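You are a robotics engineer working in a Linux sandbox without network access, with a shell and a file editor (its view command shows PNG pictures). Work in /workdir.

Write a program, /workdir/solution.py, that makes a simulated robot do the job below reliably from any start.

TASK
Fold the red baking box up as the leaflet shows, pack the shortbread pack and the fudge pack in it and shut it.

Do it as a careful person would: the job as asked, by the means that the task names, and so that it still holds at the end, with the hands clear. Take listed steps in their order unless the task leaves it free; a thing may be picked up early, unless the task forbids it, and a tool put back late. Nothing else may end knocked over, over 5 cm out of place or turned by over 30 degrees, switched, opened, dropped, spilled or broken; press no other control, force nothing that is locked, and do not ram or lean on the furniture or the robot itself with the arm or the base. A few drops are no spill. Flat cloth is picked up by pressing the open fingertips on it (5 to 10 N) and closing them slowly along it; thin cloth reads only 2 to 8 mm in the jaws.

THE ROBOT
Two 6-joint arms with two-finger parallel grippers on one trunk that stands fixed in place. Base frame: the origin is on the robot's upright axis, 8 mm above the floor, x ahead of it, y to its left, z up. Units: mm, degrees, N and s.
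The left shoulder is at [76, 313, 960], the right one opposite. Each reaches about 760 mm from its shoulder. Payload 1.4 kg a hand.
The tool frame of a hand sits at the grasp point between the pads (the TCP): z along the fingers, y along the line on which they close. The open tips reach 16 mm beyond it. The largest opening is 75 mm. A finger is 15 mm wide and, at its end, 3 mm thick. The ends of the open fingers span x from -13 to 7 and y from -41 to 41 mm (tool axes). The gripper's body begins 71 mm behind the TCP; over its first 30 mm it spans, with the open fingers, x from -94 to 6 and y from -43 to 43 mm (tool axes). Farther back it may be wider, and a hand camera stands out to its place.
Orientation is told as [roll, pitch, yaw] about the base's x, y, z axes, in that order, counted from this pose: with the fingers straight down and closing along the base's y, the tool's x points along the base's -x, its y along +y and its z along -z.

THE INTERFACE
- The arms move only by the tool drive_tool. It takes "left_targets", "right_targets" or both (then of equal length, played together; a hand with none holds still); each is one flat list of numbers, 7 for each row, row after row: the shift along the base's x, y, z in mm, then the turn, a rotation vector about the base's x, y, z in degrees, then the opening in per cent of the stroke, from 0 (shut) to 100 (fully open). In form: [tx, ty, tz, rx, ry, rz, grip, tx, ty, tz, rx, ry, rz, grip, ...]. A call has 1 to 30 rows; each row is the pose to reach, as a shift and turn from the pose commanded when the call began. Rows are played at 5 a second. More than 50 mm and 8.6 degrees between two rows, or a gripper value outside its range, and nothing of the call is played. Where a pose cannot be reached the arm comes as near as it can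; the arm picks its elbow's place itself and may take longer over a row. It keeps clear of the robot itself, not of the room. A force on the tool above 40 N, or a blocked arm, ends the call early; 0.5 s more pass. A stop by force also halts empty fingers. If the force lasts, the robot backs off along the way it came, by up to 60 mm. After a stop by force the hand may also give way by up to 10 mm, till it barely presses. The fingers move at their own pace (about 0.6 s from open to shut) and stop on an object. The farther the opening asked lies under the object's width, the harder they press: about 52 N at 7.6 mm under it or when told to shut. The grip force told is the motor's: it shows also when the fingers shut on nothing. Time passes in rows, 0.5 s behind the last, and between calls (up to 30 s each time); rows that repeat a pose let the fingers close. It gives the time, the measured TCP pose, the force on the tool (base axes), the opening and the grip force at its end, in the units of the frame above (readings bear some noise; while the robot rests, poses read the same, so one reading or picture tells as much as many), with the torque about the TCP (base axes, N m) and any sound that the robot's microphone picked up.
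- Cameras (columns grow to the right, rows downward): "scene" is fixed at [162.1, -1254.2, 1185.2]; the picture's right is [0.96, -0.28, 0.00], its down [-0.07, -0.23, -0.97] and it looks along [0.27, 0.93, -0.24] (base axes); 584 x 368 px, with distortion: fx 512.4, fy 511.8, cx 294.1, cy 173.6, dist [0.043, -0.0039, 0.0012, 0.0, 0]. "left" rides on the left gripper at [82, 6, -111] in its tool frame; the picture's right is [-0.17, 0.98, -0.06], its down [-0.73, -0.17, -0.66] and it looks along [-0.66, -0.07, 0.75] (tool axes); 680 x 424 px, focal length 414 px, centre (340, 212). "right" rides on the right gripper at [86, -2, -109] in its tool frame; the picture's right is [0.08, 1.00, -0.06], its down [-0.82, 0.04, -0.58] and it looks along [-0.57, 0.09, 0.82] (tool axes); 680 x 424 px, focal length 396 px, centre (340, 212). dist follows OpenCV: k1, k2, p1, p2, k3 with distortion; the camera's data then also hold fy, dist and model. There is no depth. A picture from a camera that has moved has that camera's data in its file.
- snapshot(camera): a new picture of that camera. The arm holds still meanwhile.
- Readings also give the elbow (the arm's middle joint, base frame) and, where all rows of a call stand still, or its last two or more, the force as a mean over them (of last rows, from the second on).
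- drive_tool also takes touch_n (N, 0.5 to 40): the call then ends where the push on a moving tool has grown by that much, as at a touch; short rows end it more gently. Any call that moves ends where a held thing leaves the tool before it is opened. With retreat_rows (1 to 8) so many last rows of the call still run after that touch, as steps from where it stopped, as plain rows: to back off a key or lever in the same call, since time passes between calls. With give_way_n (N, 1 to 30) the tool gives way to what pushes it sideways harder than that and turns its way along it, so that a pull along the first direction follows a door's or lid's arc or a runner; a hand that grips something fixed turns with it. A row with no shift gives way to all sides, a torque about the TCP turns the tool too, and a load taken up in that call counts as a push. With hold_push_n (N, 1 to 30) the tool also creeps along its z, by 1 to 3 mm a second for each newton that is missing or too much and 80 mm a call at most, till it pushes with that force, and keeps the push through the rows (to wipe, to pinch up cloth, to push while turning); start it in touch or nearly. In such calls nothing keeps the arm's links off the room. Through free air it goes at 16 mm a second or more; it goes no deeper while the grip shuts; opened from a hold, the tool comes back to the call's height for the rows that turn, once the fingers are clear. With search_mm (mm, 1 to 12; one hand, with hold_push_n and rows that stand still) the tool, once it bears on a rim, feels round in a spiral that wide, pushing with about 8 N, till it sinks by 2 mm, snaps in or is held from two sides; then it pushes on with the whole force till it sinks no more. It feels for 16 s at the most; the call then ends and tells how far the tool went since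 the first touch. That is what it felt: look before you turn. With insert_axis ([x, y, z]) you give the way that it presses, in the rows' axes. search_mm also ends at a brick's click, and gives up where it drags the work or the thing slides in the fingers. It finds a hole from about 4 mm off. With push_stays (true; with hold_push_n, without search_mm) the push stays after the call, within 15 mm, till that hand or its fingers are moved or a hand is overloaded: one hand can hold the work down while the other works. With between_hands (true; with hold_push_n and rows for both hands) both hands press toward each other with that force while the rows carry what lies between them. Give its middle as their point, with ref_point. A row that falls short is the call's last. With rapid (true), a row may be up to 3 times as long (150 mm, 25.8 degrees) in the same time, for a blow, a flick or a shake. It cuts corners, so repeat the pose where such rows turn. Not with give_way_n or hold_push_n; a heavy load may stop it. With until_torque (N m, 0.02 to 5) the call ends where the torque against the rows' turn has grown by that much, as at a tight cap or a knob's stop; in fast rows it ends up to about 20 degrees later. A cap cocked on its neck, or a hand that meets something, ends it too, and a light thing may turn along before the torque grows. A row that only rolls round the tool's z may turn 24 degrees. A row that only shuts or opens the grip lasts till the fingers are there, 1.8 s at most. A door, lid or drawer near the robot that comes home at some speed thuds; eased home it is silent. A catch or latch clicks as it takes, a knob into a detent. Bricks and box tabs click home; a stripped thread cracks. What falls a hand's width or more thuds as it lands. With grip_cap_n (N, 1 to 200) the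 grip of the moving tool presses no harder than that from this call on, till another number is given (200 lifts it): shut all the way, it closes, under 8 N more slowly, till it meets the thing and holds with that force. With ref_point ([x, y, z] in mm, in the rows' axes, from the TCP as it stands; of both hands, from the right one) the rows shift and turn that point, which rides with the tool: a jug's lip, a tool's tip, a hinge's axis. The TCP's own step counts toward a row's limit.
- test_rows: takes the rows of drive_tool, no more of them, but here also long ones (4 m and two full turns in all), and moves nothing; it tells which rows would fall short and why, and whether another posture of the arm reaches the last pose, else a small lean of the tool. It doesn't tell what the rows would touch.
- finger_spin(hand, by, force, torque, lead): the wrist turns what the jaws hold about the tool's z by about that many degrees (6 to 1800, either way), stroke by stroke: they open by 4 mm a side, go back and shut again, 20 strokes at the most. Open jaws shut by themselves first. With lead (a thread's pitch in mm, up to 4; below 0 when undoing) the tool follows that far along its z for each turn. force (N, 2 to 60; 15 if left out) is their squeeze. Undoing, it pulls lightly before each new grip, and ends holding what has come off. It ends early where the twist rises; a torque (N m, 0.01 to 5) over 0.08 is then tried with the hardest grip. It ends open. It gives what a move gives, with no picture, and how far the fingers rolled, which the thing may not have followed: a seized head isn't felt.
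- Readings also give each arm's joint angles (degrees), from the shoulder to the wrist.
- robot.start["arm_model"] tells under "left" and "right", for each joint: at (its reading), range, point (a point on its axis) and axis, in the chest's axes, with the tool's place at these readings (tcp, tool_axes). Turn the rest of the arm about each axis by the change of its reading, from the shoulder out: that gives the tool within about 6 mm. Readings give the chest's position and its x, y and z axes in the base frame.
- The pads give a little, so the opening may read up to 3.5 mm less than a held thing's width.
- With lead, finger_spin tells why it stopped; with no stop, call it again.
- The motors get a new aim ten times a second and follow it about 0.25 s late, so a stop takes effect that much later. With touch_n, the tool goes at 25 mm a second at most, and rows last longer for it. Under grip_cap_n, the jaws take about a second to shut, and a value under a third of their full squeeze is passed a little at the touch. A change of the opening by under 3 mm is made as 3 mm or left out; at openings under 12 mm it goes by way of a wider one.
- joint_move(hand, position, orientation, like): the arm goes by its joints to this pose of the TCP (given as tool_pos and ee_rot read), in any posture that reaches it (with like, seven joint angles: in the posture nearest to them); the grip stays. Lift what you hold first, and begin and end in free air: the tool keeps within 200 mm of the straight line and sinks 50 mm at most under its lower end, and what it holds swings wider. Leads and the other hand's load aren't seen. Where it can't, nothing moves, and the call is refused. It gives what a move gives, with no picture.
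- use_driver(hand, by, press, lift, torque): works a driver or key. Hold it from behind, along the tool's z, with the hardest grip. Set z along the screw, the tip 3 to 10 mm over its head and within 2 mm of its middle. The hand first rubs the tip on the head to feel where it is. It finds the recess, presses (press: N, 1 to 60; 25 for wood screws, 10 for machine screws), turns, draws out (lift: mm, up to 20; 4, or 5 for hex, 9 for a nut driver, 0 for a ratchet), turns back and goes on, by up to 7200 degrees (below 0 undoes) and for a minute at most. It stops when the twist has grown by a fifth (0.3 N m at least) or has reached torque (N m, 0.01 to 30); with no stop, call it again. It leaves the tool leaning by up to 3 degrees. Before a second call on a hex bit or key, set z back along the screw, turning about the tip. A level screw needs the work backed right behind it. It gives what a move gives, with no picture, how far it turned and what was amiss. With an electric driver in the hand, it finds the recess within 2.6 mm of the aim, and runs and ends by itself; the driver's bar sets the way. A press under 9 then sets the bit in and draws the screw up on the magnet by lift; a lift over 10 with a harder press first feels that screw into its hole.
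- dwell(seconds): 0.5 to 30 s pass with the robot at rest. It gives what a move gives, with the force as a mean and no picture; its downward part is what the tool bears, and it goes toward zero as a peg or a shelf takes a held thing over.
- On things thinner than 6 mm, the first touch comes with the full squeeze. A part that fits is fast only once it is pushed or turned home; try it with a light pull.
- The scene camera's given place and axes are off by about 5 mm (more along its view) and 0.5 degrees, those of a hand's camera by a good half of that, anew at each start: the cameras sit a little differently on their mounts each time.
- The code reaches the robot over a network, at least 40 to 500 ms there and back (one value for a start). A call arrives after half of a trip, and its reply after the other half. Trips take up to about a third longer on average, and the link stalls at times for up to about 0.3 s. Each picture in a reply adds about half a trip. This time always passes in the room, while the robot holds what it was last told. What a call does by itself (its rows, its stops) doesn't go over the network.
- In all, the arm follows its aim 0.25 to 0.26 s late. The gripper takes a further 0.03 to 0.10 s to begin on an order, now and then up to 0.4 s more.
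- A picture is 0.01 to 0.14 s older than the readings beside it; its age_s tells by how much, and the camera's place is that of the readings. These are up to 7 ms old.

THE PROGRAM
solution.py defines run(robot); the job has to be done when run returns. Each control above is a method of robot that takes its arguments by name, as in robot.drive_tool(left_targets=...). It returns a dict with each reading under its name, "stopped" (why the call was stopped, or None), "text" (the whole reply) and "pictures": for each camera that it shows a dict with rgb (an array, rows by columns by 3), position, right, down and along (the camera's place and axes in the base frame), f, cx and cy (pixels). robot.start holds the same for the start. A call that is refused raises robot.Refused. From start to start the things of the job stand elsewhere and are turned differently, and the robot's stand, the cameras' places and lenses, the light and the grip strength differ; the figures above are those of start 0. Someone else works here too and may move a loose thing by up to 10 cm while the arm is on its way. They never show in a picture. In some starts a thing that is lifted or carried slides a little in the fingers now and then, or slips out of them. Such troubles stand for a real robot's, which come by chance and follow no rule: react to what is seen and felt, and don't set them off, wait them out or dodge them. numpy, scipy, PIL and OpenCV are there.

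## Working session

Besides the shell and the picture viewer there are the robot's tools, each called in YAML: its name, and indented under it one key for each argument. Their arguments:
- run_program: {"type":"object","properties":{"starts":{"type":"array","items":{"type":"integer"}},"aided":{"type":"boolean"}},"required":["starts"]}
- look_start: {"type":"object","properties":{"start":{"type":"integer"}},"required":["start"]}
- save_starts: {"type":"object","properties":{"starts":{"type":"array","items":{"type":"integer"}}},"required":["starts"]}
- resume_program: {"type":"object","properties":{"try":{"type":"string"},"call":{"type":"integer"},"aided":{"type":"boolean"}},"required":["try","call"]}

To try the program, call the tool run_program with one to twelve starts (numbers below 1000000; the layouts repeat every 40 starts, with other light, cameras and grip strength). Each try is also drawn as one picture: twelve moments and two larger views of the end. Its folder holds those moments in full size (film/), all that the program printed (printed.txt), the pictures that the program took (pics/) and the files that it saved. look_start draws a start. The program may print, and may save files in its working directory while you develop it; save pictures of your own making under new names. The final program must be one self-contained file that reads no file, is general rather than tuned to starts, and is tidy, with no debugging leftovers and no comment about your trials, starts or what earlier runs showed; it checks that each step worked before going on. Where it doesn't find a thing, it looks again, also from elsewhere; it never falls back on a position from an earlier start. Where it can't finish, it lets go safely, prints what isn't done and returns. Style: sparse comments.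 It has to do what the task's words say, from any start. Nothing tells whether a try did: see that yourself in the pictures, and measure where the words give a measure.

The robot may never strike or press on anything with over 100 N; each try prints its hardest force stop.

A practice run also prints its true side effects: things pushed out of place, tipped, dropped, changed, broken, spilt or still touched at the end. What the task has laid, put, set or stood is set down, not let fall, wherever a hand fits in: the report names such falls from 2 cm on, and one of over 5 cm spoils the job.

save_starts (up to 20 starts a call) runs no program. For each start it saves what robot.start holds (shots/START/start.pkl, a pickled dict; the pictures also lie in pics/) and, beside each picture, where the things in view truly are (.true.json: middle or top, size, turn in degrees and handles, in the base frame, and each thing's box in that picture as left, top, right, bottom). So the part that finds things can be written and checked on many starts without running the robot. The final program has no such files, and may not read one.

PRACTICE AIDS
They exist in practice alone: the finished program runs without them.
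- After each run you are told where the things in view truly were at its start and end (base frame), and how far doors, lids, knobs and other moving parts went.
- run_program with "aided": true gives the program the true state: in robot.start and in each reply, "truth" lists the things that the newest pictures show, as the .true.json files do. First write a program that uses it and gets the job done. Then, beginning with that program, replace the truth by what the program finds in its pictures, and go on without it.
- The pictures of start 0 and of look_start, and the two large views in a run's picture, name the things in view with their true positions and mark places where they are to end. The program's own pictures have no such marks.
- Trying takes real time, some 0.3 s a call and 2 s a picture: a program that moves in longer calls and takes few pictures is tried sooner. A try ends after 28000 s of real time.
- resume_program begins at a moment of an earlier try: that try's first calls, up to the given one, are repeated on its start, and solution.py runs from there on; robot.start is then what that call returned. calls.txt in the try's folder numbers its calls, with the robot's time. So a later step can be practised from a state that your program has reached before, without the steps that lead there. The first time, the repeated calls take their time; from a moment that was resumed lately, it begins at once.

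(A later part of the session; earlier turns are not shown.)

```bash
cd /workdir && cat > dev/lib.py <<'E'
import numpy as np, pickle, json, cv2
from scipy.spatial.transform import Rotation as Rot
np.set_printoptions(precision=1,suppress=True,linewidth=160)
DOWN=np.diag([-1.,1,-1])
HANDS=('left','right')
SIDE={'left':1,'right':-1}
def unit(v):
    v=np.asarray(v,float); return v/np.linalg.norm(v)
def rotv(v): return Rot.from_rotvec(np.asarray(v,float),degrees=True).as_matrix()
def rvec(R): return Rot.from_matrix(R).as_rotvec(degrees=True)
def rx(a): return rotv([a,0,0])
def ry(a): return rotv([0,a,0])
def rz(a): return rotv([0,0,a])
def from_rpy(o): return Rot.from_euler('xyz',o,degrees=True).as_matrix()@DOWN
def to_rpy(R): return Rot.from_matrix(R@DOWN).as_euler('xyz',degrees=True)
def frame(z,x):
    z=unit(z); x=np.asarray(x,float); x=unit(x-z*(x@z)); return np.column_stack([x,np.cross(z,x),z])
LO=np.array([-148,-88,16,-88,2,-118.]);HI=np.array([148,118,175,88,178,118.])
def ik(hand,p,R,chest=960.):
    s=SIDE[hand]
    W=np.asarray(p,float)-166.3*R[:,2]-44*R[:,0]-[60,300*s,chest]
    az=np.arctan2(W[1],W[0]); u=np.array([np.cos(az),np.sin(az),0]); n=np.array([-u[1],u[0],0])
    t=R[:,2]; phi=np.arctan2(t@u,t[2])%(2*np.pi); dl=np.arcsin(np.clip(t@n,-1,1))
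    r=W@u-74*np.sin(phi)-20; z=W[2]-74*np.cos(phi); d=np.hypot(r,z)
    c=(d*d-264**2-252.24**2)/(2*264*252.24)
    b=np.arccos(np.clip(c,-1,1))
    j2=np.arctan2(r,z)-np.arctan2(252.24*np.sin(b),264+252.24*np.cos(b))
    j3=np.degrees(b)+13.76; j2=np.degrees(j2)
    M=(rz(np.degrees(az))@ry(np.degrees(phi)-180)@rx(np.degrees(dl))).T@R@DOWN
    q=np.array([-s*np.degrees(az),j2,j3,np.degrees(phi)-j2-j3,90+s*np.degrees(dl),s*np.degrees(np.arctan2(M[1,0],M[0,0]))])
    margin=min((q-LO).min(),(HI-q).min(),(516.2-d) if c>1 else 99)
    return q,margin
class Rig:
    def __init__(s,robot):
        s.r=robot; s.last=robot.start; s.log=[]; s.T={}
        s.cmd={h:s.meas(h) for h in HANDS}
        s.grip={h:float(np.clip(s.last[h+'_width']/0.75,0,100)) for h in HANDS}
        s.note(robot.start)
    def note(s,r):
        if 'clock' in r: s.last=r
        s.Tnow={}
        for t in r.get('truth') or []:
            n=t['name'].replace('red baking box ','').replace('red baking ',''); s.T[n]=t; s.Tnow[n]=t
        return r
    def meas(s,h): return np.array(s.last[h+'_tool_pos'],float),from_rpy(s.last[h+'_ee_rot'])
    def snap(s,c,tag=''):
        r=s.note(s.r.snapshot(camera=c)); pic=r['pictures'][c]
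        s.log.append(dict(tag=tag,cam=c,pic=pic,truth=dict(s.Tnow),read={k:v for k,v in s.last.items() if k not in('pictures','text','truth','arm_model')},cmd=dict(s.cmd)))
        return pic
    def save(s): pickle.dump(s.log,open('log.pkl','wb'))
    def jump(s,h,p,R):
        q,m=ik(h,p,R)
        try:
            s.note(s.r.joint_move(hand=h,position=[float(v) for v in p],orientation=[float(v) for v in to_rpy(R)],like=[float(v) for v in np.insert(q,2,0)]))
            s.cmd[h]=(np.array(p,float),R); return True
        except s.r.Refused as e:
            print('refused',e,q,m); return False
    def play(s,paths,step=40,turn=8,**kw):
        """paths: hand -> list of (p,R[,grip]) of equal length"""
        rows={h:[] for h in paths}; prev={h:s.cmd[h]+(s.grip[h],) for h in paths}
        for i in range(len(next(iter(paths.values())))):
            nxt={}
            for h in paths:
                w=paths[h][i]; nxt[h]=(np.asarray(w[0],float),w[1],w[2] if len(w)>2 else prev[h][2])
            dv={h:rvec(nxt[h][1]@prev[h][1].T) for h in paths}
            n=max(1,int(np.ceil(max(max(np.linalg.norm(nxt[h][0]-prev[h][0])/step,np.linalg.norm(dv[h])/turn) for h in paths)-1e-6)))
            for k in range(1,n+1):
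                for h in paths: rows[h].append((prev[h][0]+(nxt[h][0]-prev[h][0])*k/n,rotv(dv[h]*k/n)@prev[h][1],prev[h][2]+(nxt[h][2]-prev[h][2])*k/n))
            prev=nxt
        N=len(next(iter(rows.values())))
        for a in range(0,N,30):
            args={}
            for h in rows:
                p0,R0=s.cmd[h]
                args[h+'_targets']=[float(v) for p,R,g in rows[h][a:a+30] for v in (*(p-p0),*rvec(R@R0.T),g)]
            r=s.note(s.r.drive_tool(**args,**kw))
            for h in rows:
                p,R,g=rows[h][a:a+30][-1]; s.cmd[h]=(p,R); s.grip[h]=g
            extra={k:v for k,v in r.items() if not k.startswith(('left_','right_','chest')) and k not in('text','clock','truth','pictures') and 'joints allow' not in k and v is not None}
            if extra: print('  !',r['clock'],extra)
            if r['stopped']:
                for h in rows: s.cmd[h]=s.meas(h)
                break
        return r
    def go(s,h,p,R=None,g=None,**kw):
        return s.play({h:[(p,s.cmd[h][1] if R is None else R,s.grip[h] if g is None else g)]},**kw)
    def show(s,h,tag=''):
        p,R=s.meas(h)
        print(tag,h,'t',s.last['clock'],'p',p,'err',p-s.cmd[h][0],'rerr',rvec(R@s.cmd[h][1].T),'F',s.last[h+'_contact_force'],'w',s.last[h+'_width'])
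    def ang(s,tag=''):
        b=s.Tnow.get('box')
        print(tag,'box',b and (b['centre'],b['yaw'],b['tilt']),{k:v['now'] for k,v in s.Tnow.items() if 'now' in v})
E
cat > dev/e1.py <<'E'
def run(robot):
    g=Rig(robot)
    for h in HANDS: print(ik(h,*g.meas(h)),g.last[h+'_joint angles'])
    sc=robot.start['pictures']['scene']
    c=sc['position']+sc['along']*330
    print(c)
    g.jump('right',[300,-450,950],DOWN)
    p=np.array([c[0]-30,c[1],c[2]-80])
    for yaw in (-85,-45,0,45,90,125):
        R=rz(yaw)@DOWN
        if g.jump('left',p+44*R[:,0],R):
            g.show('left'); g.snap('scene','open%d'%yaw)
    g.go('left',g.cmd['left'][0],g=0)
    for yaw in (125,80,35,-10,-55,-85):
        R=rz(yaw)@DOWN
        if g.jump('left',p+44*R[:,0],R):
            g.show('left'); g.snap('scene','shut%d'%yaw)
    B=np.array(g.T['box']['centre']); Y=rz(g.T['box']['yaw'])
    def view(h,tgt,hgt,yaw,tilt):
        R=rz(yaw)@ry(tilt)@DOWN
        p=np.array(tgt)+[0,0,hgt]-R@[84,0,-110]
        print(ik(h,p,R))
        if g.jump(h,p,R): g.show(h); g.snap(h,'view')
    view('left',B+Y@[0,220,0],330,-100,25)
    view('left',B+Y@[0,130,0],330,-100,20)
    view('left',B+Y@[-80,130,0],400,-31,0)
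    g.jump('left',[300,450,950],DOWN)
    g.go('right',g.cmd['right'][0],g=0)
    view('right',B+Y@[0,-100,0],300,110,25)
    view('right',B+Y@[0,-40,0],300,-40,20)
    view('right',B+Y@[-80,-40,0],400,-31,0)
    g.save()
E
cat > dev/mk.sh <<'E'
#!/bin/bash
cd /workdir/dev; cat lib.py "$@" > ../solution.py
E
chmod +x dev/mk.sh; dev/mk.sh e1.py
```

```text
(no output)
```

run_program:
  starts: [2]
  aided: true

```text
start 2: the program ran to its end; ended at 22 s after 36 calls; force stops 0; side effects: none; picture: runs/005_start2/film.png
truly, at the start (base frame, mm): red baking box middle [414.0, -124.0, 745.0], turned -31.0 degrees; shortbread pack middle [388.0, 254.0, 753.0], turned -111.0 degrees; red baking box inside top [414.0, -122.0, 746.0], turned -31.0 degrees; fudge pack middle [435.0, -493.0, 753.0], turned 148.0 degrees; red baking box wall top middle [341.0, -247.0, 745.0], turned to -0.0 degrees (shut 90.0, open 0.0); red baking box inner wall middle [327.0, -270.0, 745.0], turned to 0.0 degrees (shut 90.0, open 0.0); red baking box front wall middle [355.0, -223.0, 745.0], turned to -0.0 degrees (shut 90.0, open 0.0); red baking box left back ear middle [377.0, 32.0, 745.0], turned to 0.0 degrees (shut 90.0, open 0.0); red baking box left side middle [318.0, -67.0, 745.0], turned to 0.0 degrees (shut 90.0, open 0.0); red baking box left front ear middle [259.0, -169.0, 745.0], turned to -0.0 degrees (shut 90.0, open 0.0); red baking box right front ear middle [449.0, -281.0, 745.0], turned to -0.0 degrees (shut 90.0, open 0.0); red baking box left lid wing middle [444.0, 125.0, 745.0], turned to 0.0 degrees (shut 90.0, open 0.0); red baking box right side middle [509.0, -180.0, 745.0], turned to 0.0 degrees (shut 90.0, open 0.0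); red baking box back wall middle [473.0, -24.0, 745.0], turned to -0.0 degrees (shut 90.0, open 0.0); red baking box lid middle [529.0, 71.0, 745.0], turned to 0.0 degrees (shut 90.0, open 0.0); red baking box right back ear middle [567.0, -81.0, 745.0], turned to 0.0 degrees (shut 90.0, open 0.0)
truly, at the end (base frame, mm): red baking box middle [414.0, -124.0, 745.0], turned -31.0 degrees; shortbread pack middle [388.0, 254.0, 753.0], turned -111.0 degrees; red baking box inside top [414.0, -122.0, 746.0], turned -31.0 degrees; fudge pack middle [435.0, -493.0, 753.0], turned 148.0 degrees; red baking box front wall middle [355.0, -223.0, 745.0], turned to -0.0 degrees (shut 90.0, open 0.0); red baking box right side middle [509.0, -180.0, 745.0], turned to 0.0 degrees (shut 90.0, open 0.0); red baking box right front ear middle [449.0, -281.0, 745.0], turned to -0.0 degrees (shut 90.0, open 0.0); red baking box wall top middle [341.0, -247.0, 745.0], turned to -0.0 degrees (shut 90.0, open 0.0); red baking box inner wall middle [327.0, -270.0, 745.0], turned to 0.0 degrees (shut 90.0, open 0.0); red baking box left side middle [318.0, -67.0, 745.0], turned to 0.0 degrees (shut 90.0, open 0.0); red baking box back wall middle [473.0, -24.0, 745.0], turned to -0.0 degrees (shut 90.0, open 0.0); red baking box left front ear middle [259.0, -169.0, 745.0], turned to -0.0 degrees (shut 90.0, open 0.0); red baking box right back ear middle [567.0, -81.0, 745.0], turned to 0.0 degrees (shut 90.0, open 0.0); leaflet middle [700.0, -186.0, 876.0], turned -116.0 degrees; red baking box left back ear middle [377.0, 32.0, 745.0], turned to 0.0 degrees (shut 90.0, open 0.0); red baking box lid middle [529.0, 71.0, 745.0], turned to 0.0 degrees (shut 90.0, open 0.0)
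truly, parts that move: red baking box wall top turns from 90 (shut) to 0 (open) degrees: -0 at the start, -0 to -0 on the way, -0 at the end; red baking box inner wall turns from 90 (shut) to 0 (open) degrees: 0 at the start, 0 to 0 on the way, 0 at the end; red baking box front wall turns from 90 (shut) to 0 (open) degrees: -0 at the start, -0 to -0 on the way, -0 at the end; red baking box left back ear turns from 90 (shut) to 0 (open) degrees: 0 at the start, 0 to 0 on the way, 0 at the end; red baking box left side turns from 90 (shut) to 0 (open) degrees: 0 at the start, 0 to 0 on the way, 0 at the end; red baking box left front ear turns from 90 (shut) to 0 (open) degrees: -0 at the start, -0 to -0 on the way, -0 at the end; red baking box right front ear turns from 90 (shut) to 0 (open) degrees: -0 at the start, -0 to -0 on the way, -0 at the end; red baking box left lid wing turns from 90 (shut) to 0 (open) degrees: 0 at the start, 0 to 0 on the way, 0 at the end
2.1, 89.4, 43.5]
(array([ 8.2, 10.8, 93.8, 75.4, 90.4,  8.2]), np.float64(12.569432366859473)) [8.2, 10.7, 0.0, 93.8, 75.4, 90.4, 8.2]
[509.9 526.4 996.1]
 left t 2.9 p [475.  573.5 920.7] err [-1.1  3.3  4.6] rerr [ 0.5 -0.4  0.7] F [-10.1, -4.5, -2.9] w 75.0
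 left t 4.0 p [448.4 559.6 919.7] err [-0.4  2.1  3.6] rerr [ 0.4 -0.1 -0.2] F [-10.4, -4.2, -2.5] w 75.0
 left t 5.0 p [434.5 528.  918.2] err [-1.4  1.6  2.1] rerr [ 0.2  0.1 -0.3] F [-6.1, -3.5, -3.2] w 75.0
 left t 6.1 p [448.  497.1 918.6] err [-0.8  1.8  2.5] rerr [ 0.4 -0.1 -0.1] F [0.8, 1.3, 0.9] w 75.0
 left t 7.2 p [479.2 484.2 918.6] err [-0.7  1.8  2.5] rerr [ 0.3 -0.1 -0.3] F [1.0, 1.8, 0.8] w 75.0
 left t 8.3 p [505.1 491.8 918.7] err [-0.1  1.5  2.6] rerr [ 0.3 -0.2 -0.2] F [4.3, 2.0, 1.8] w 75.0
 left t 10.2 p [504.1 491.6 917.8] err [-1.1  1.3  1.7] rerr [ 0.1 -0.  -0.2] F [-5.2, -3.1, -1.5] w 0.0
 left t 11.3 p [470.8 483.8 915.7] err [-1.5  0.8 -0.4] rerr [-0.1  0.2  0.4] F [-4.0, -2.4, -1.4] w 0.0
 left t 12.4 p [443.5 502.1 917.2] err [-0.4  1.   1.1] rerr [0.2 0.  0.8] F [5.7, 3.1, 1.4] w 0.0
 left t 13.5 p [436.4 535.1 918.4] err [-0.2  1.1  2.3] rerr [ 0.4 -0.2  0.8] F [5.4, 2.0, 3.0] w 0.0
 left t 14.7 p [453.9 564.2 917.3] err [-0.8  1.8  1.2] rerr [0.4 0.  0.5] F [0.5, 0.5, 0.1] w 0.0
 left t 15.7 p [473.9 571.8 917.8] err [-2.2  1.6  1.7] rerr [0.1 0.2 0.7] F [-10.1, -5.8, -2.8] w 0.0
(array([ 40.1,  72.3,  13.8, 107.1, 111.4, -57.4]), np.float64(-88.52737957463205))
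refused it found no way there; nothing moved [ 40.1  72.3  13.8 107.1 111.4 -57.4] -88.52737957463205
(array([ 48.6,  71.8,  13.8, 107.3, 105.5, -49.7]), np.float64(-111.5605235057593))
refused it found no way there; nothing moved [ 48.6  71.8  13.8 107.3 105.5 -49.7] -111.5605235057593
(array([ 36.1,  60.3,  13.8, 106. ,  90. ,   5.1]), np.float64(-119.59092215356657))
refused it found no way there; nothing moved [ 36.1  60.3  13.8 106.   90.    5.1] -119.59092215356657
(array([ 41. ,  21. , 104. ,  64.5, 113.2, -67. ]), np.float64(23.52437007430865))
 right t 20.1 p [ 354.3 -179.   912.7] err [1.9 2.9 2.9] rerr [ 1.1 -0.8 -0.5] F [-0.5, -0.2, 1.5] w 0.0
(array([ 6.7, 45.9, 61.9, 86.2, 75.6, 45. ]), np.float64(1.7851379350063894))
 right t 21.6 p [ 424.3 -185.6  914.9] err [-0.7 -0.8  2. ] rerr [ 0.1 -0.8  0.6] F [-6.5, -0.1, -1.2] w 0.0
(array([17.3, 31.1, 51.9, 97. , 90. , 48.3]), np.float64(-8.979621480120429))
refused it found no way there; nothing moved [17.3 31.1 51.9 97.  90.  48.3] -8.979621480120429
```

```bash
cd /workdir && cat > dev/mont.py <<'E'
import sys,pickle,cv2,numpy as np,glob
# usage: mont.py run [idx list|a:b] [cols] [scale]
d=sorted(glob.glob('/workdir/runs/%s*'%sys.argv[1]))[0]
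L=pickle.load(open(d+'/log.pkl','rb'))
sel=sys.argv[2] if len(sys.argv)>2 else ':'
if ':' in sel: idx=list(range(len(L)))[slice(*[int(v) if v else None for v in sel.split(':')])]
elif sel[0].isdigit(): idx=[int(v) for v in sel.split(',')]
else: idx=[i for i,e in enumerate(L) if any(k in e['cam']+' '+e['tag'] for k in sel.split(','))]
cols=int(sys.argv[3]) if len(sys.argv)>3 else 3
sc=float(sys.argv[4]) if len(sys.argv)>4 else 0.8
ims=[]
for i in idx:
    e=L[i]; im=e['pic']['rgb'][:,:,::-1]
    if e['cam']!='scene': im=im[::-1,::-1]
    im=cv2.resize(np.ascontiguousarray(im),(int(680*sc),int(424*sc)),interpolation=cv2.INTER_AREA if sc<0.85 else cv2.INTER_CUBIC)
    cv2.putText(im,'%d %s %s'%(i,e['cam'][0],e['tag']),(5,18),0,0.55,(0,255,0),2); ims.append(im)
while len(ims)%cols: ims.append(ims[0]*0)
cv2.imwrite('/workdir/dev/a.png',np.vstack([np.hstack(ims[i:i+cols]) for i in range(0,len(ims),cols)]))
print(len(L),idx)
E
python3 dev/mont.py 005 :12; cp dev/a.png dev/b.png; python3 dev/mont.py 005 12: 1 1.8
```

```text
14 [0, 1, 2, 3, 4, 5, 6, 7, 8, 9, 10, 11]
14 [12, 13]
```

View /workdir/dev/b.png

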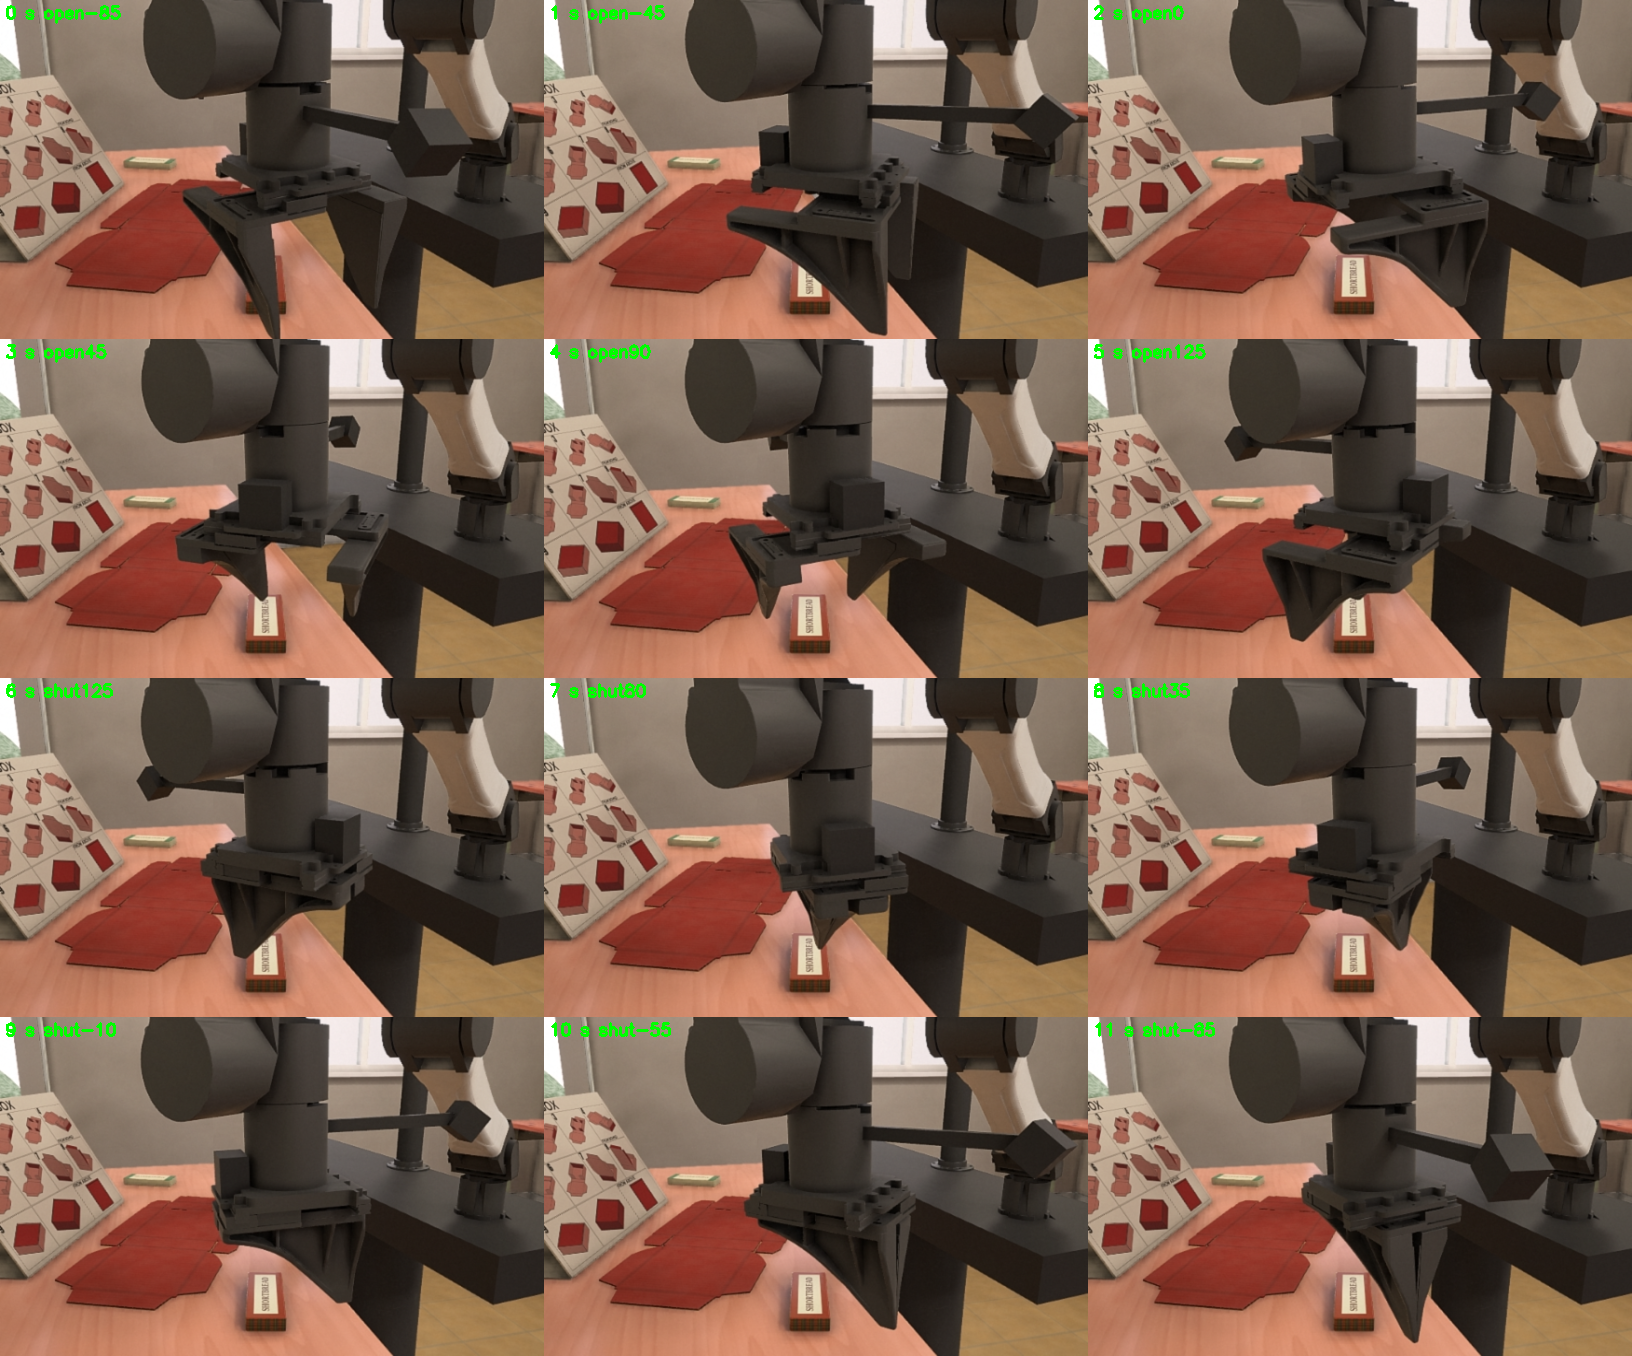

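View /workdir/dev/a.png

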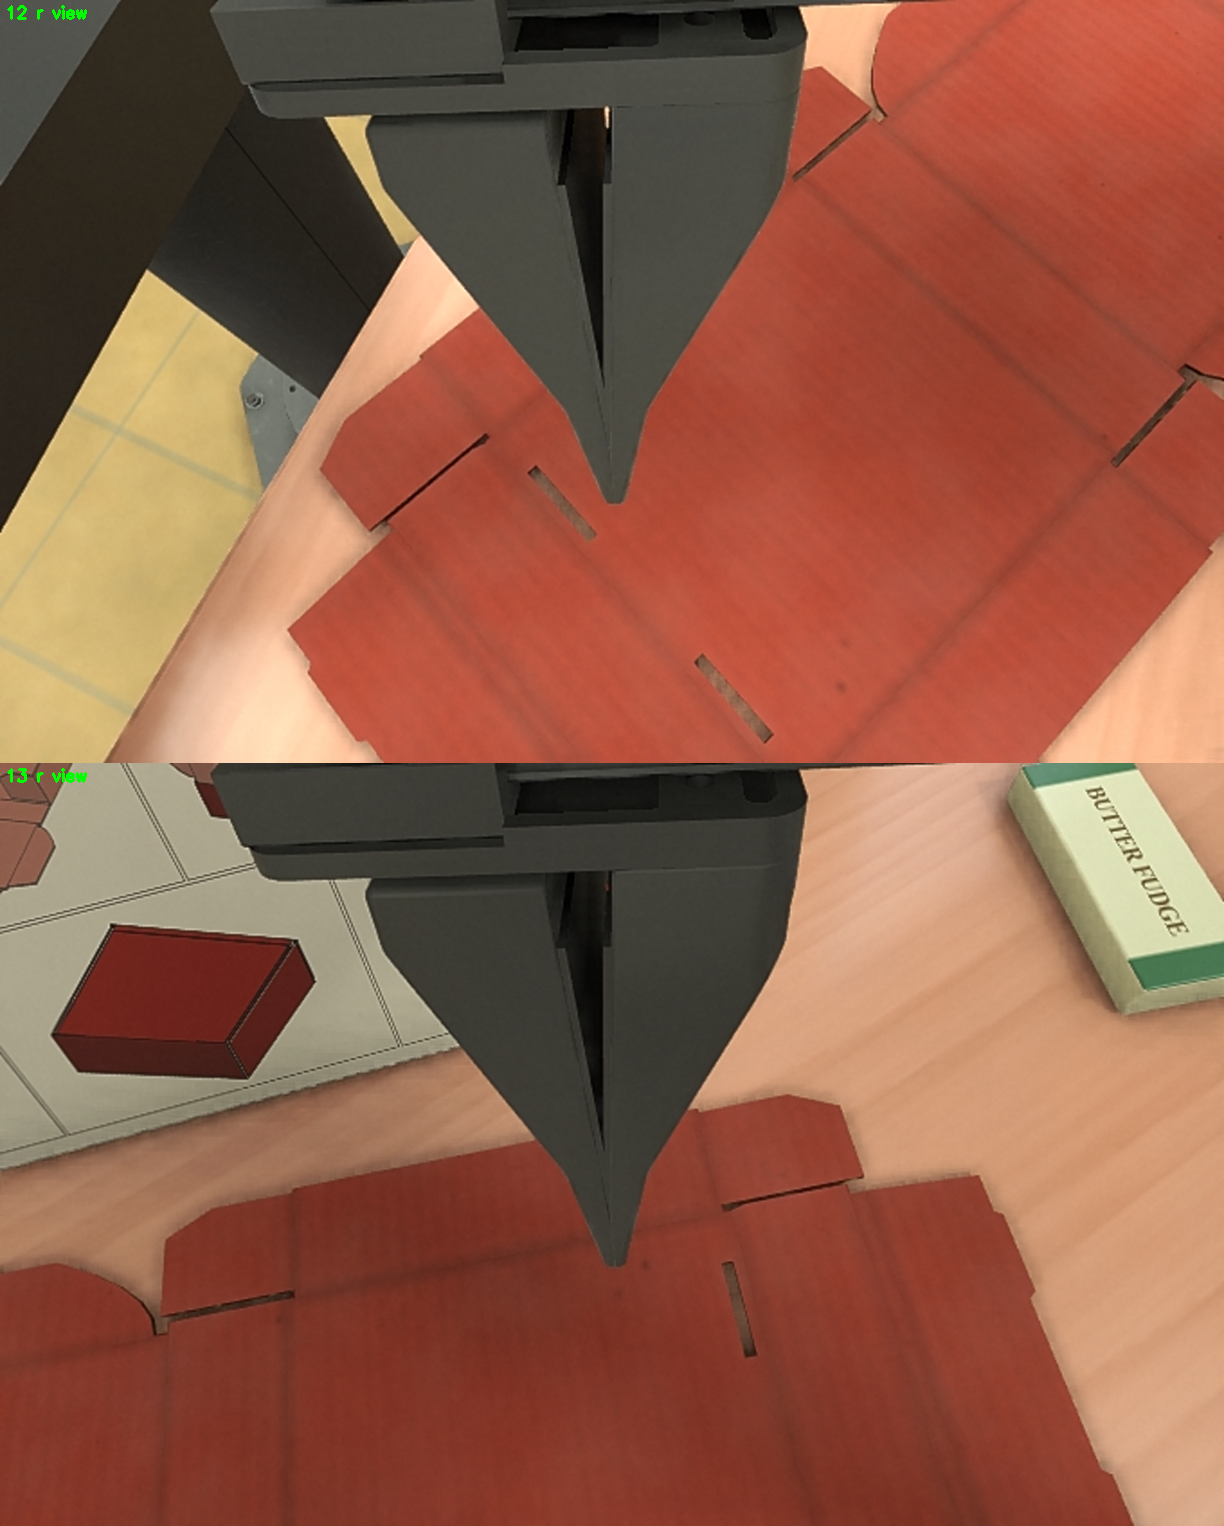

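```bash
cd /workdir && cat > dev/vis.py <<'E'
import numpy as np,cv2,pickle,json,glob,sys
sys.path.insert(0,'/workdir/dev')
from lib import *
def project(pic,P):
    d=np.asarray(P,float)-pic['position']
    z=d@pic['along']; x=d@pic['right']/z; y=d@pic['down']/z
    if pic.get('dist') is not None:
        k1,k2,p1,p2,k3=pic['dist']; r=x*x+y*y; k=1+r*(k1+r*(k2+r*k3))
        x,y=x*k+2*p1*x*y+p2*(r+2*x*x),y*k+p1*(r+2*y*y)+2*p2*x*y
    return np.stack([pic['f']*x+pic['cx'],pic.get('fy',pic['f'])*y+pic['cy']],-1)
def rect(pic,o,yaw,z,xr,yr,sc):
    Y,X=np.meshgrid(np.arange(yr[0],yr[1],1/sc),np.arange(xr[0],xr[1],1/sc))
    P=np.stack([X,Y,0*X],-1)@rz(yaw).T+[o[0],o[1],z]
    uv=project(pic,P).astype(np.float32)
    return cv2.remap(np.ascontiguousarray(pic['rgb'][:,:,::-1]),uv[...,0],uv[...,1],cv2.INTER_CUBIC)
def shot(s):
    T={}
    for c in ('scene','left','right'):
        for t in json.load(open(f'/workdir/shots/{s}/pics/000_{c}.true.json'))['things']:
            T[t['name'].replace('red baking box ','').replace('red baking ','')]=t
    return pickle.load(open(f'/workdir/shots/{s}/start.pkl','rb')),T
def runlog(n): return pickle.load(open(sorted(glob.glob('/workdir/runs/%s*'%n))[0]+'/log.pkl','rb'))
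E
cat > dev/t.py <<'E'
from vis import *
acc={};im=0
for s in range(40):
    st,T=shot(s); b=T['box']; c=np.array(b['centre'])
    # precise yaw from far parts
    yaw=b['yaw']
    for k in ('lid flap','lid'):
        if k in T:
            d=np.array(T[k]['centre'])-c; yaw=np.degrees(np.arctan2(-d[0],d[1])); break
    for k,t in T.items():
        if 'pivot' in t:
            acc.setdefault(k,[]).append(np.r_[rz(-yaw)@(np.array(t['pivot'])-c),rz(-yaw)@(np.array(t['centre'])-c),rz(-yaw)@(np.array(t.get('handles',[c])[0])-c)])
    acc.setdefault('inside',[]).append(rz(-yaw)@(np.array(T['inside']['top'])-c))
    if 'leaflet' in T: print(s,T['leaflet'])
    print(s,st['pictures']['scene'].get('model'),st['pictures']['scene'].get('dist').tolist(),end='; ') if s<6 or st['pictures']['scene'].get('model')!='radial' else 0
    im=im+rect(st['pictures']['scene'],c,yaw,c[2]+1.5,(-160,160),(-220,380),2.5).astype(float)
for k,v in acc.items(): print(k,len(v),np.mean(v,0),np.std(v,0).max().round(1))
im=(im/40).astype(np.uint8)
L=runlog('005');b=L[12]['truth']['box']
i2=rect(L[13]['pic'],b['centre'],-30.6,746,(-160,160),(-220,380),2.5)
for i in (im,i2):
  for y in range(-200,380,50): cv2.line(i,(int((y+220)*2.5),0),(int((y+220)*2.5),800),(0,255,0),1); cv2.putText(i,str(y),(int((y+220)*2.5),15),0,.5,(0,0,0))
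  for x in range(-150,160,50): cv2.line(i,(0,int((x+160)*2.5)),(1500,int((x+160)*2.5)),(0,255,0),1)
cv2.imwrite('a.png',np.vstack([im,i2]))
E
cd dev; python3 t.py
```

```text
0 radial [0.043, -0.0039, 0.0012, 0.0, 0.0]; 1 radial [0.0359, 0.0192, -0.0002, -0.0002, 0.0]; 2 radial [0.0466, -0.0308, 0.0006, 0.001, 0.0]; 3 radial [0.0547, 0.004, 0.0005, -0.0009, 0.0]; 4 radial [0.0672, -0.007, 0.0, 0.001, 0.0]; 5 radial [0.0312, -0.0085, -0.0003, -0.0015, 0.0]; 10 {'name': 'leaflet', 'centre': [730.0, 217.0, 879.0], 'size': [420.0, 193.0, 265.0], 'yaw': -90.0, 'tilt': 0, 'foot_top_z': [746.0, 1011.0], 'box': [596, 324, 680, 422]}
11 {'name': 'leaflet', 'centre': [650.0, -171.0, 874.0], 'size': [420.0, 193.0, 265.0], 'yaw': -89.0, 'tilt': 0, 'foot_top_z': [741.0, 1007.0], 'box': [193, 245, 435, 418]}
lid flap 38 [ -0.  312.5   0.   -0.  332.2   0.    0.  344.6   0. ] 0.4
left lid wing 28 [ -82.1  226.3    0.  -100.8  229.4    0.  -114.   240.3    0. ] 0.5
inner wall 26 [  -0.1 -146.5    0.     0.  -170.     0.    -0.1 -185.8    0. ] 0.5
left front ear 34 [-111.4  -88.2    0.  -110.6 -117.4    0.  -101.  -140.1    0. ] 0.5
wall top 25 [  -0.  -139.6    0.     0.1 -143.1    0.     0.     0.     0. ] 0.5
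lid 31 [ -0.1 139.7   0.   -0.  226.3   0.    0.    0.    0. ] 0.4
front wall 28 [  -0.   -91.6    0.    -0.1 -115.7    0.     0.     0.     0. ] 0.5
inside 40 [-0.1  1.7  1.5] 0.5
right lid wing 30 [ 82.  226.2   0.  100.6 229.5   0.  113.9 240.4   0. ] 0.4
left side 28 [ -86.6    0.     0.  -110.7    0.     0.     0.     0.     0. ] 0.4
left back ear 20 [-111.2   88.1    0.  -110.5  115.3    0.  -100.8  135.6    0. ] 0.5
right front ear 20 [ 111.4  -88.1    0.   110.5 -117.5    0.   106.3 -140.2    0. ] 0.5
right side 23 [ 86.4  -0.1   0.  110.8  -0.1   0.    0.    0.    0. ] 0.4
back wall 24 [ -0.   91.7   0.   -0.1 115.7   0.    0.    0.    0. ] 0.4
right back ear 21 [111.2  88.1   0.  110.5 115.    0.  106.3 135.6   0. ] 0.5
```

View /workdir/dev/a.png

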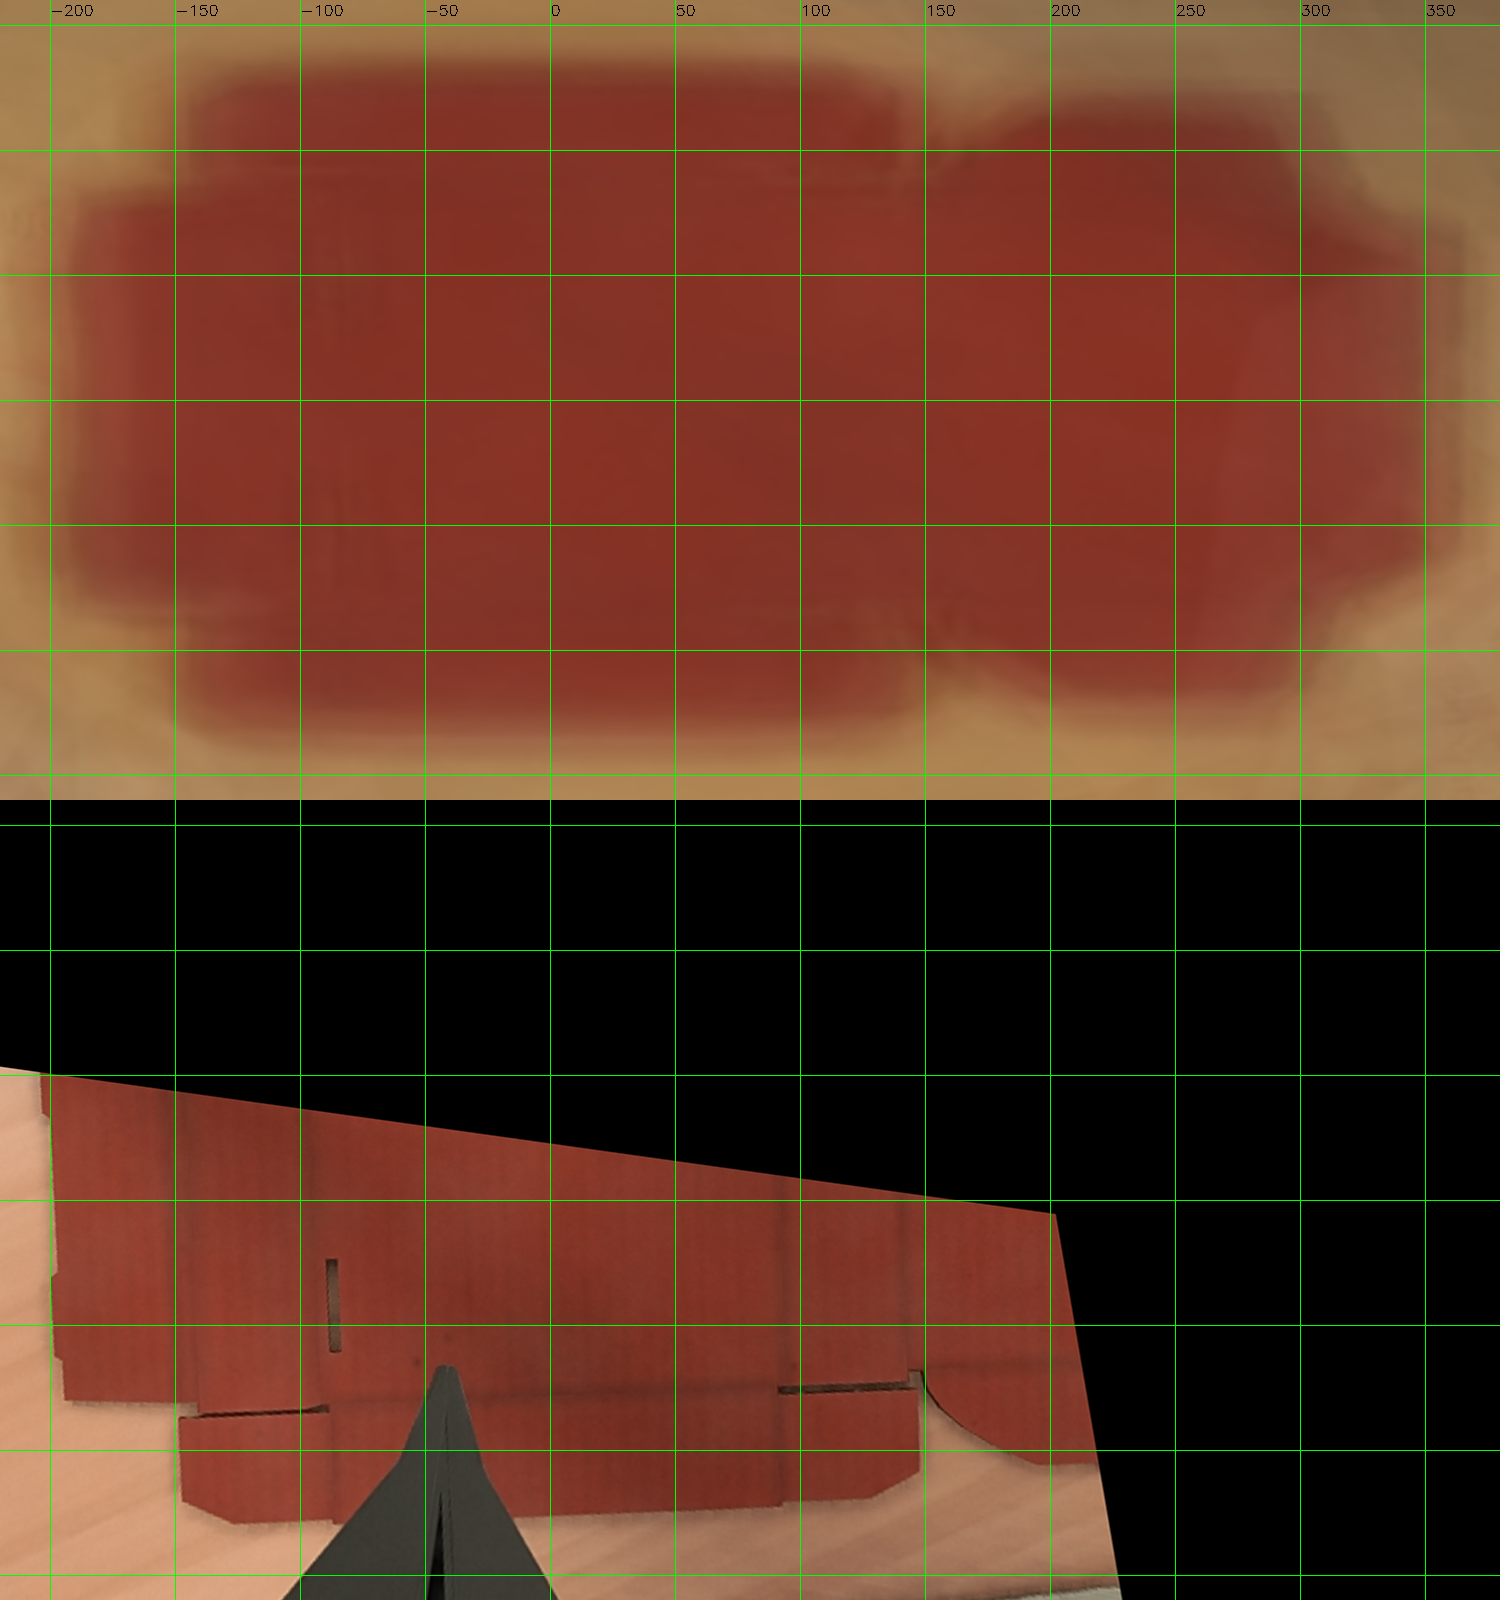

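```bash
cd /workdir && cat > dev/e2.py <<'E'
def run(robot):
    g=Rig(robot)
    b=g.T['box']; Y=rz(b['yaw']); O=np.array([*b['centre'][:2],b['foot_top_z'][0]])
    def P(x,y,z): return O+Y@[x,y,z]
    def at(pt,R,tip=(-2,0,16)): return (pt-R@np.array(tip,float),R)
    g.play({h:[g.cmd[h]+(0,)] for h in HANDS})
    RL=Y@rx(-25)@DOWN
    print(ik('left',*at(P(0,60,40),RL)))
    g.jump('left',*at(P(0,60,40),RL)); g.show('left')
    for z in (12,8,4,0,-4,-8):
        g.go('left',*at(P(0,60,z),RL),step=10); g.show('left','z%d'%z)
    RR=Y@ry(-20)@rx(15)@rz(90)@DOWN
    print(ik('right',*at(P(-150,-30,40),RR)))
    g.jump('right',*at(P(-150,-30,40),RR)); g.show('right')
    g.snap('right'); g.snap('left')
    for z in (8,4,0,-3):
        g.go('right',*at(P(-150,-30,z),RR),step=10); g.show('right','z%d'%z)
    g.snap('right'); g.snap('scene')
    for x,z in ((-138,-3),(-132,-2),(-130,5),(-128,12),(-120,20),(-105,28),(-92,32)):
        g.go('right',*at(P(x,-30,z),RR),step=5); g.show('right','%d %d'%(x,z)); g.ang()
    g.snap('right'); g.snap('scene')
    for x,z in ((-125,20),(-125,20),(-75,30),(-125,25),(-60,22),(-125,25),(-70,30),(-55,12),(-70,35),(-125,30)):
        g.go('right',*at(P(x,-30,z),RR),step=10); g.show('right','%d %d'%(x,z)); g.ang()
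    for k in range(3):
        g.note(robot.dwell(seconds=10)); g.ang()
    g.snap('right'); g.snap('scene')
    g.save()
E
dev/mk.sh e2.py
```

```text
(no output)
```

run_program:
  starts: [9]
  aided: true

```text
start 9: the program ran to its end; ended at 70 s after 41 calls; force stops 0; side effects: baking box is still touched; picture: runs/006_start9/film.png
truly, at the start (base frame, mm): red baking box middle [407.0, -95.0, 749.0], turned -2.0 degrees; shortbread pack middle [326.0, 438.0, 757.0], turned -100.0 degrees; red baking box inside top [407.0, -93.0, 750.0], turned -2.0 degrees; fudge pack middle [431.0, -373.0, 757.0], turned -23.0 degrees; red baking box lid flap middle [421.0, 237.0, 749.0], turned to 0.0 degrees (shut 90.0, open 0.0); red baking box left lid wing middle [316.0, 139.0, 749.0], turned to 0.0 degrees (shut 90.0, open 0.0); red baking box inner wall middle [400.0, -265.0, 749.0], turned to 0.0 degrees (shut 90.0, open 0.0); red baking box lid middle [417.0, 131.0, 749.0], turned to 0.0 degrees (shut 90.0, open 0.0); red baking box left front ear middle [292.0, -208.0, 749.0], turned to -0.0 degrees (shut 90.0, open 0.0); red baking box wall top middle [401.0, -238.0, 749.0], turned to -0.0 degrees (shut 90.0, open 0.0); red baking box front wall middle [402.0, -211.0, 749.0], turned to -0.0 degrees (shut 90.0, open 0.0); red baking box right lid wing middle [518.0, 130.0, 749.0], turned to 0.0 degrees (shut 90.0, open 0.0)
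truly, at the end (base frame, mm): red baking box middle [408.0, -96.0, 749.0], turned -2.0 degrees; shortbread pack middle [326.0, 438.0, 757.0], turned -100.0 degrees; red baking box inside top [408.0, -94.0, 750.0], turned -2.0 degrees; fudge pack middle [431.0, -373.0, 757.0], turned -23.0 degrees; red baking box back wall middle [413.0, 20.0, 749.0], turned to 0.0 degrees (shut 90.0, open 0.0); red baking box left side middle [297.0, -91.0, 749.0], turned to 0.0 degrees (shut 90.0, open 0.0); red baking box left front ear middle [292.0, -208.0, 749.0], turned to -0.0 degrees (shut 90.0, open 0.0); red baking box right back ear middle [523.0, 15.0, 749.0], turned to 0.0 degrees (shut 90.0, open 0.0); red baking box left back ear middle [302.0, 24.0, 749.0], turned to 0.0 degrees (shut 90.0, open 0.0); red baking box right side middle [518.0, -101.0, 749.0], turned to 0.0 degrees (shut 90.0, open 0.0); red baking box lid middle [417.0, 130.0, 749.0], turned to -0.0 degrees (shut 90.0, open 0.0); red baking box front wall middle [403.0, -212.0, 749.0], turned to -0.0 degrees (shut 90.0, open 0.0); red baking box right lid wing middle [518.0, 129.0, 749.0], turned to 0.0 degrees (shut 90.0, open 0.0); red baking box left lid wing middle [317.0, 138.0, 749.0], turned to 0.0 degrees (shut 90.0, open 0.0); red baking box wall top middle [402.0, -239.0, 749.0], turned to -0.0 degrees (shut 90.0, open 0.0); red baking box inner wall middle [400.0, -266.0, 749.0], turned to 0.0 degrees (shut 90.0, open 0.0)
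truly, parts that move: red baking box lid flap turns from 90 (shut) to 0 (open) degrees: 0 at the start, 0 to 0 on the way, 0 at the end; red baking box left lid wing turns from 90 (shut) to 0 (open) degrees: 0 at the start, 0 to 0 on the way, 0 at the end; red baking box inner wall turns from 90 (shut) to 0 (open) degrees: 0 at the start, 0 to 0 on the way, 0 at the end; red baking box lid turns from 90 (shut) to 0 (open) degrees: 0 at the start, 0 to 0 on the way, -0 at the end; red baking box left front ear turns from 90 (shut) to 0 (open) degrees: -0 at the start, -0 to -0 on the way, -0 at the end; red baking box wall top turns from 90 (shut) to 0 (open) degrees: -0 at the start, -0 to -0 on the way, -0 at the end; red baking box front wall turns from 90 (shut) to 0 (open) degrees: -0 at the start, -0 to -0 on the way, -0 at the end; red baking box right lid wing turns from 90 (shut) to 0 (open) degrees: 0 at the start, 0 to 0 on the way, 0 at the end
128.2  792.1] err [-0.8  0.2  1.1] rerr [ 0.  -0.4 -0.2] F [-3.2, -1.5, 0.6] w 0.0
 box ([408.0, -96.0, 749.0], -2.0, 0) {'back wall': 0.0, 'left side': 0.0, 'left front ear': -0.0, 'right back ear': 0.0, 'left back ear': 0.0, 'front wall': 0.0, 'right side': 0.0, 'lid': -0.0, 'wall top': -0.0, 'inner wall': -0.0, 'right lid wing': 0.0, 'right front ear': -0.0, 'lid flap': 0.0}
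-55 12 right t 35.2 p [ 341.2 -130.9  772.9] err [-4.5 -1.9 -0.1] rerr [-0.5  0.3 -0.3] F [-1.5, 0.2, 2.0] w 0.0
 box ([408.0, -96.0, 749.0], -2.0, 0) {'back wall': 0.0, 'left side': 0.0, 'left front ear': 0.0, 'front wall': 0.0, 'right back ear': 0.0, 'left back ear': 0.0, 'wall top': -0.0, 'right side': 0.0, 'lid': -0.0, 'inner wall': -0.0, 'right lid wing': 0.0, 'right front ear': 0.0, 'lid flap': 0.0}
-70 35 right t 36.4 p [ 333.8 -126.9  794.1] err [ 3.1  1.5 -1.9] rerr [ 0.2 -0.1  0.2] F [1.0, 0.4, -2.7] w 0.0
 box ([408.0, -96.0, 749.0], -2.0, 0) {'back wall': 0.0, 'left side': 0.0, 'left front ear': 0.0, 'right back ear': 0.0, 'left back ear': 0.0, 'front wall': 0.0, 'right side': 0.0, 'lid': -0.0, 'wall top': -0.0, 'inner wall': -0.0, 'right lid wing': 0.0, 'right front ear': 0.0, 'lid flap': 0.0}
-125 30 right t 38.2 p [ 275.3 -127.6  788.4] err [-0.4 -1.1 -2.6] rerr [-0.4  0.6  0.3] F [1.8, 1.6, 0.0] w 0.0
 box ([408.0, -96.0, 749.0], -2.0, 0) {'back wall': -0.0, 'left side': 0.0, 'left front ear': 0.0, 'right back ear': 0.0, 'left back ear': 0.0, 'right side': 0.0, 'lid': 0.0, 'front wall': 0.0, 'right lid wing': 0.0, 'wall top': -0.0, 'inner wall': -0.0, 'right front ear': 0.0, 'lid flap': 0.0}
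 box ([408.0, -96.0, 749.0], -2.0, 0) {'back wall': 0.0, 'left side': 0.0, 'left front ear': 0.0, 'right back ear': 0.0, 'left back ear': 0.0, 'right side': 0.0, 'lid': -0.0, 'front wall': 0.0, 'right lid wing': 0.0, 'wall top': -0.0, 'inner wall': -0.0, 'right front ear': 0.0, 'lid flap': 0.0}
 box ([408.0, -96.0, 749.0], -2.0, 0) {'back wall': 0.0, 'left side': 0.0, 'left front ear': -0.0, 'right back ear': 0.0, 'left back ear': 0.0, 'right side': 0.0, 'lid': -0.0, 'front wall': -0.0, 'right lid wing': 0.0, 'wall top': -0.0, 'inner wall': 0.0, 'right front ear': -0.0, 'lid flap': 0.0}
 box ([408.0, -96.0, 749.0], -2.0, 0) {'back wall': 0.0, 'left side': 0.0, 'left front ear': -0.0, 'right back ear': 0.0, 'left back ear': 0.0, 'right side': 0.0, 'lid': -0.0, 'front wall': -0.0, 'right lid wing': 0.0, 'wall top': -0.0, 'inner wall': 0.0, 'right front ear': -0.0, 'lid flap': 0.0}
```

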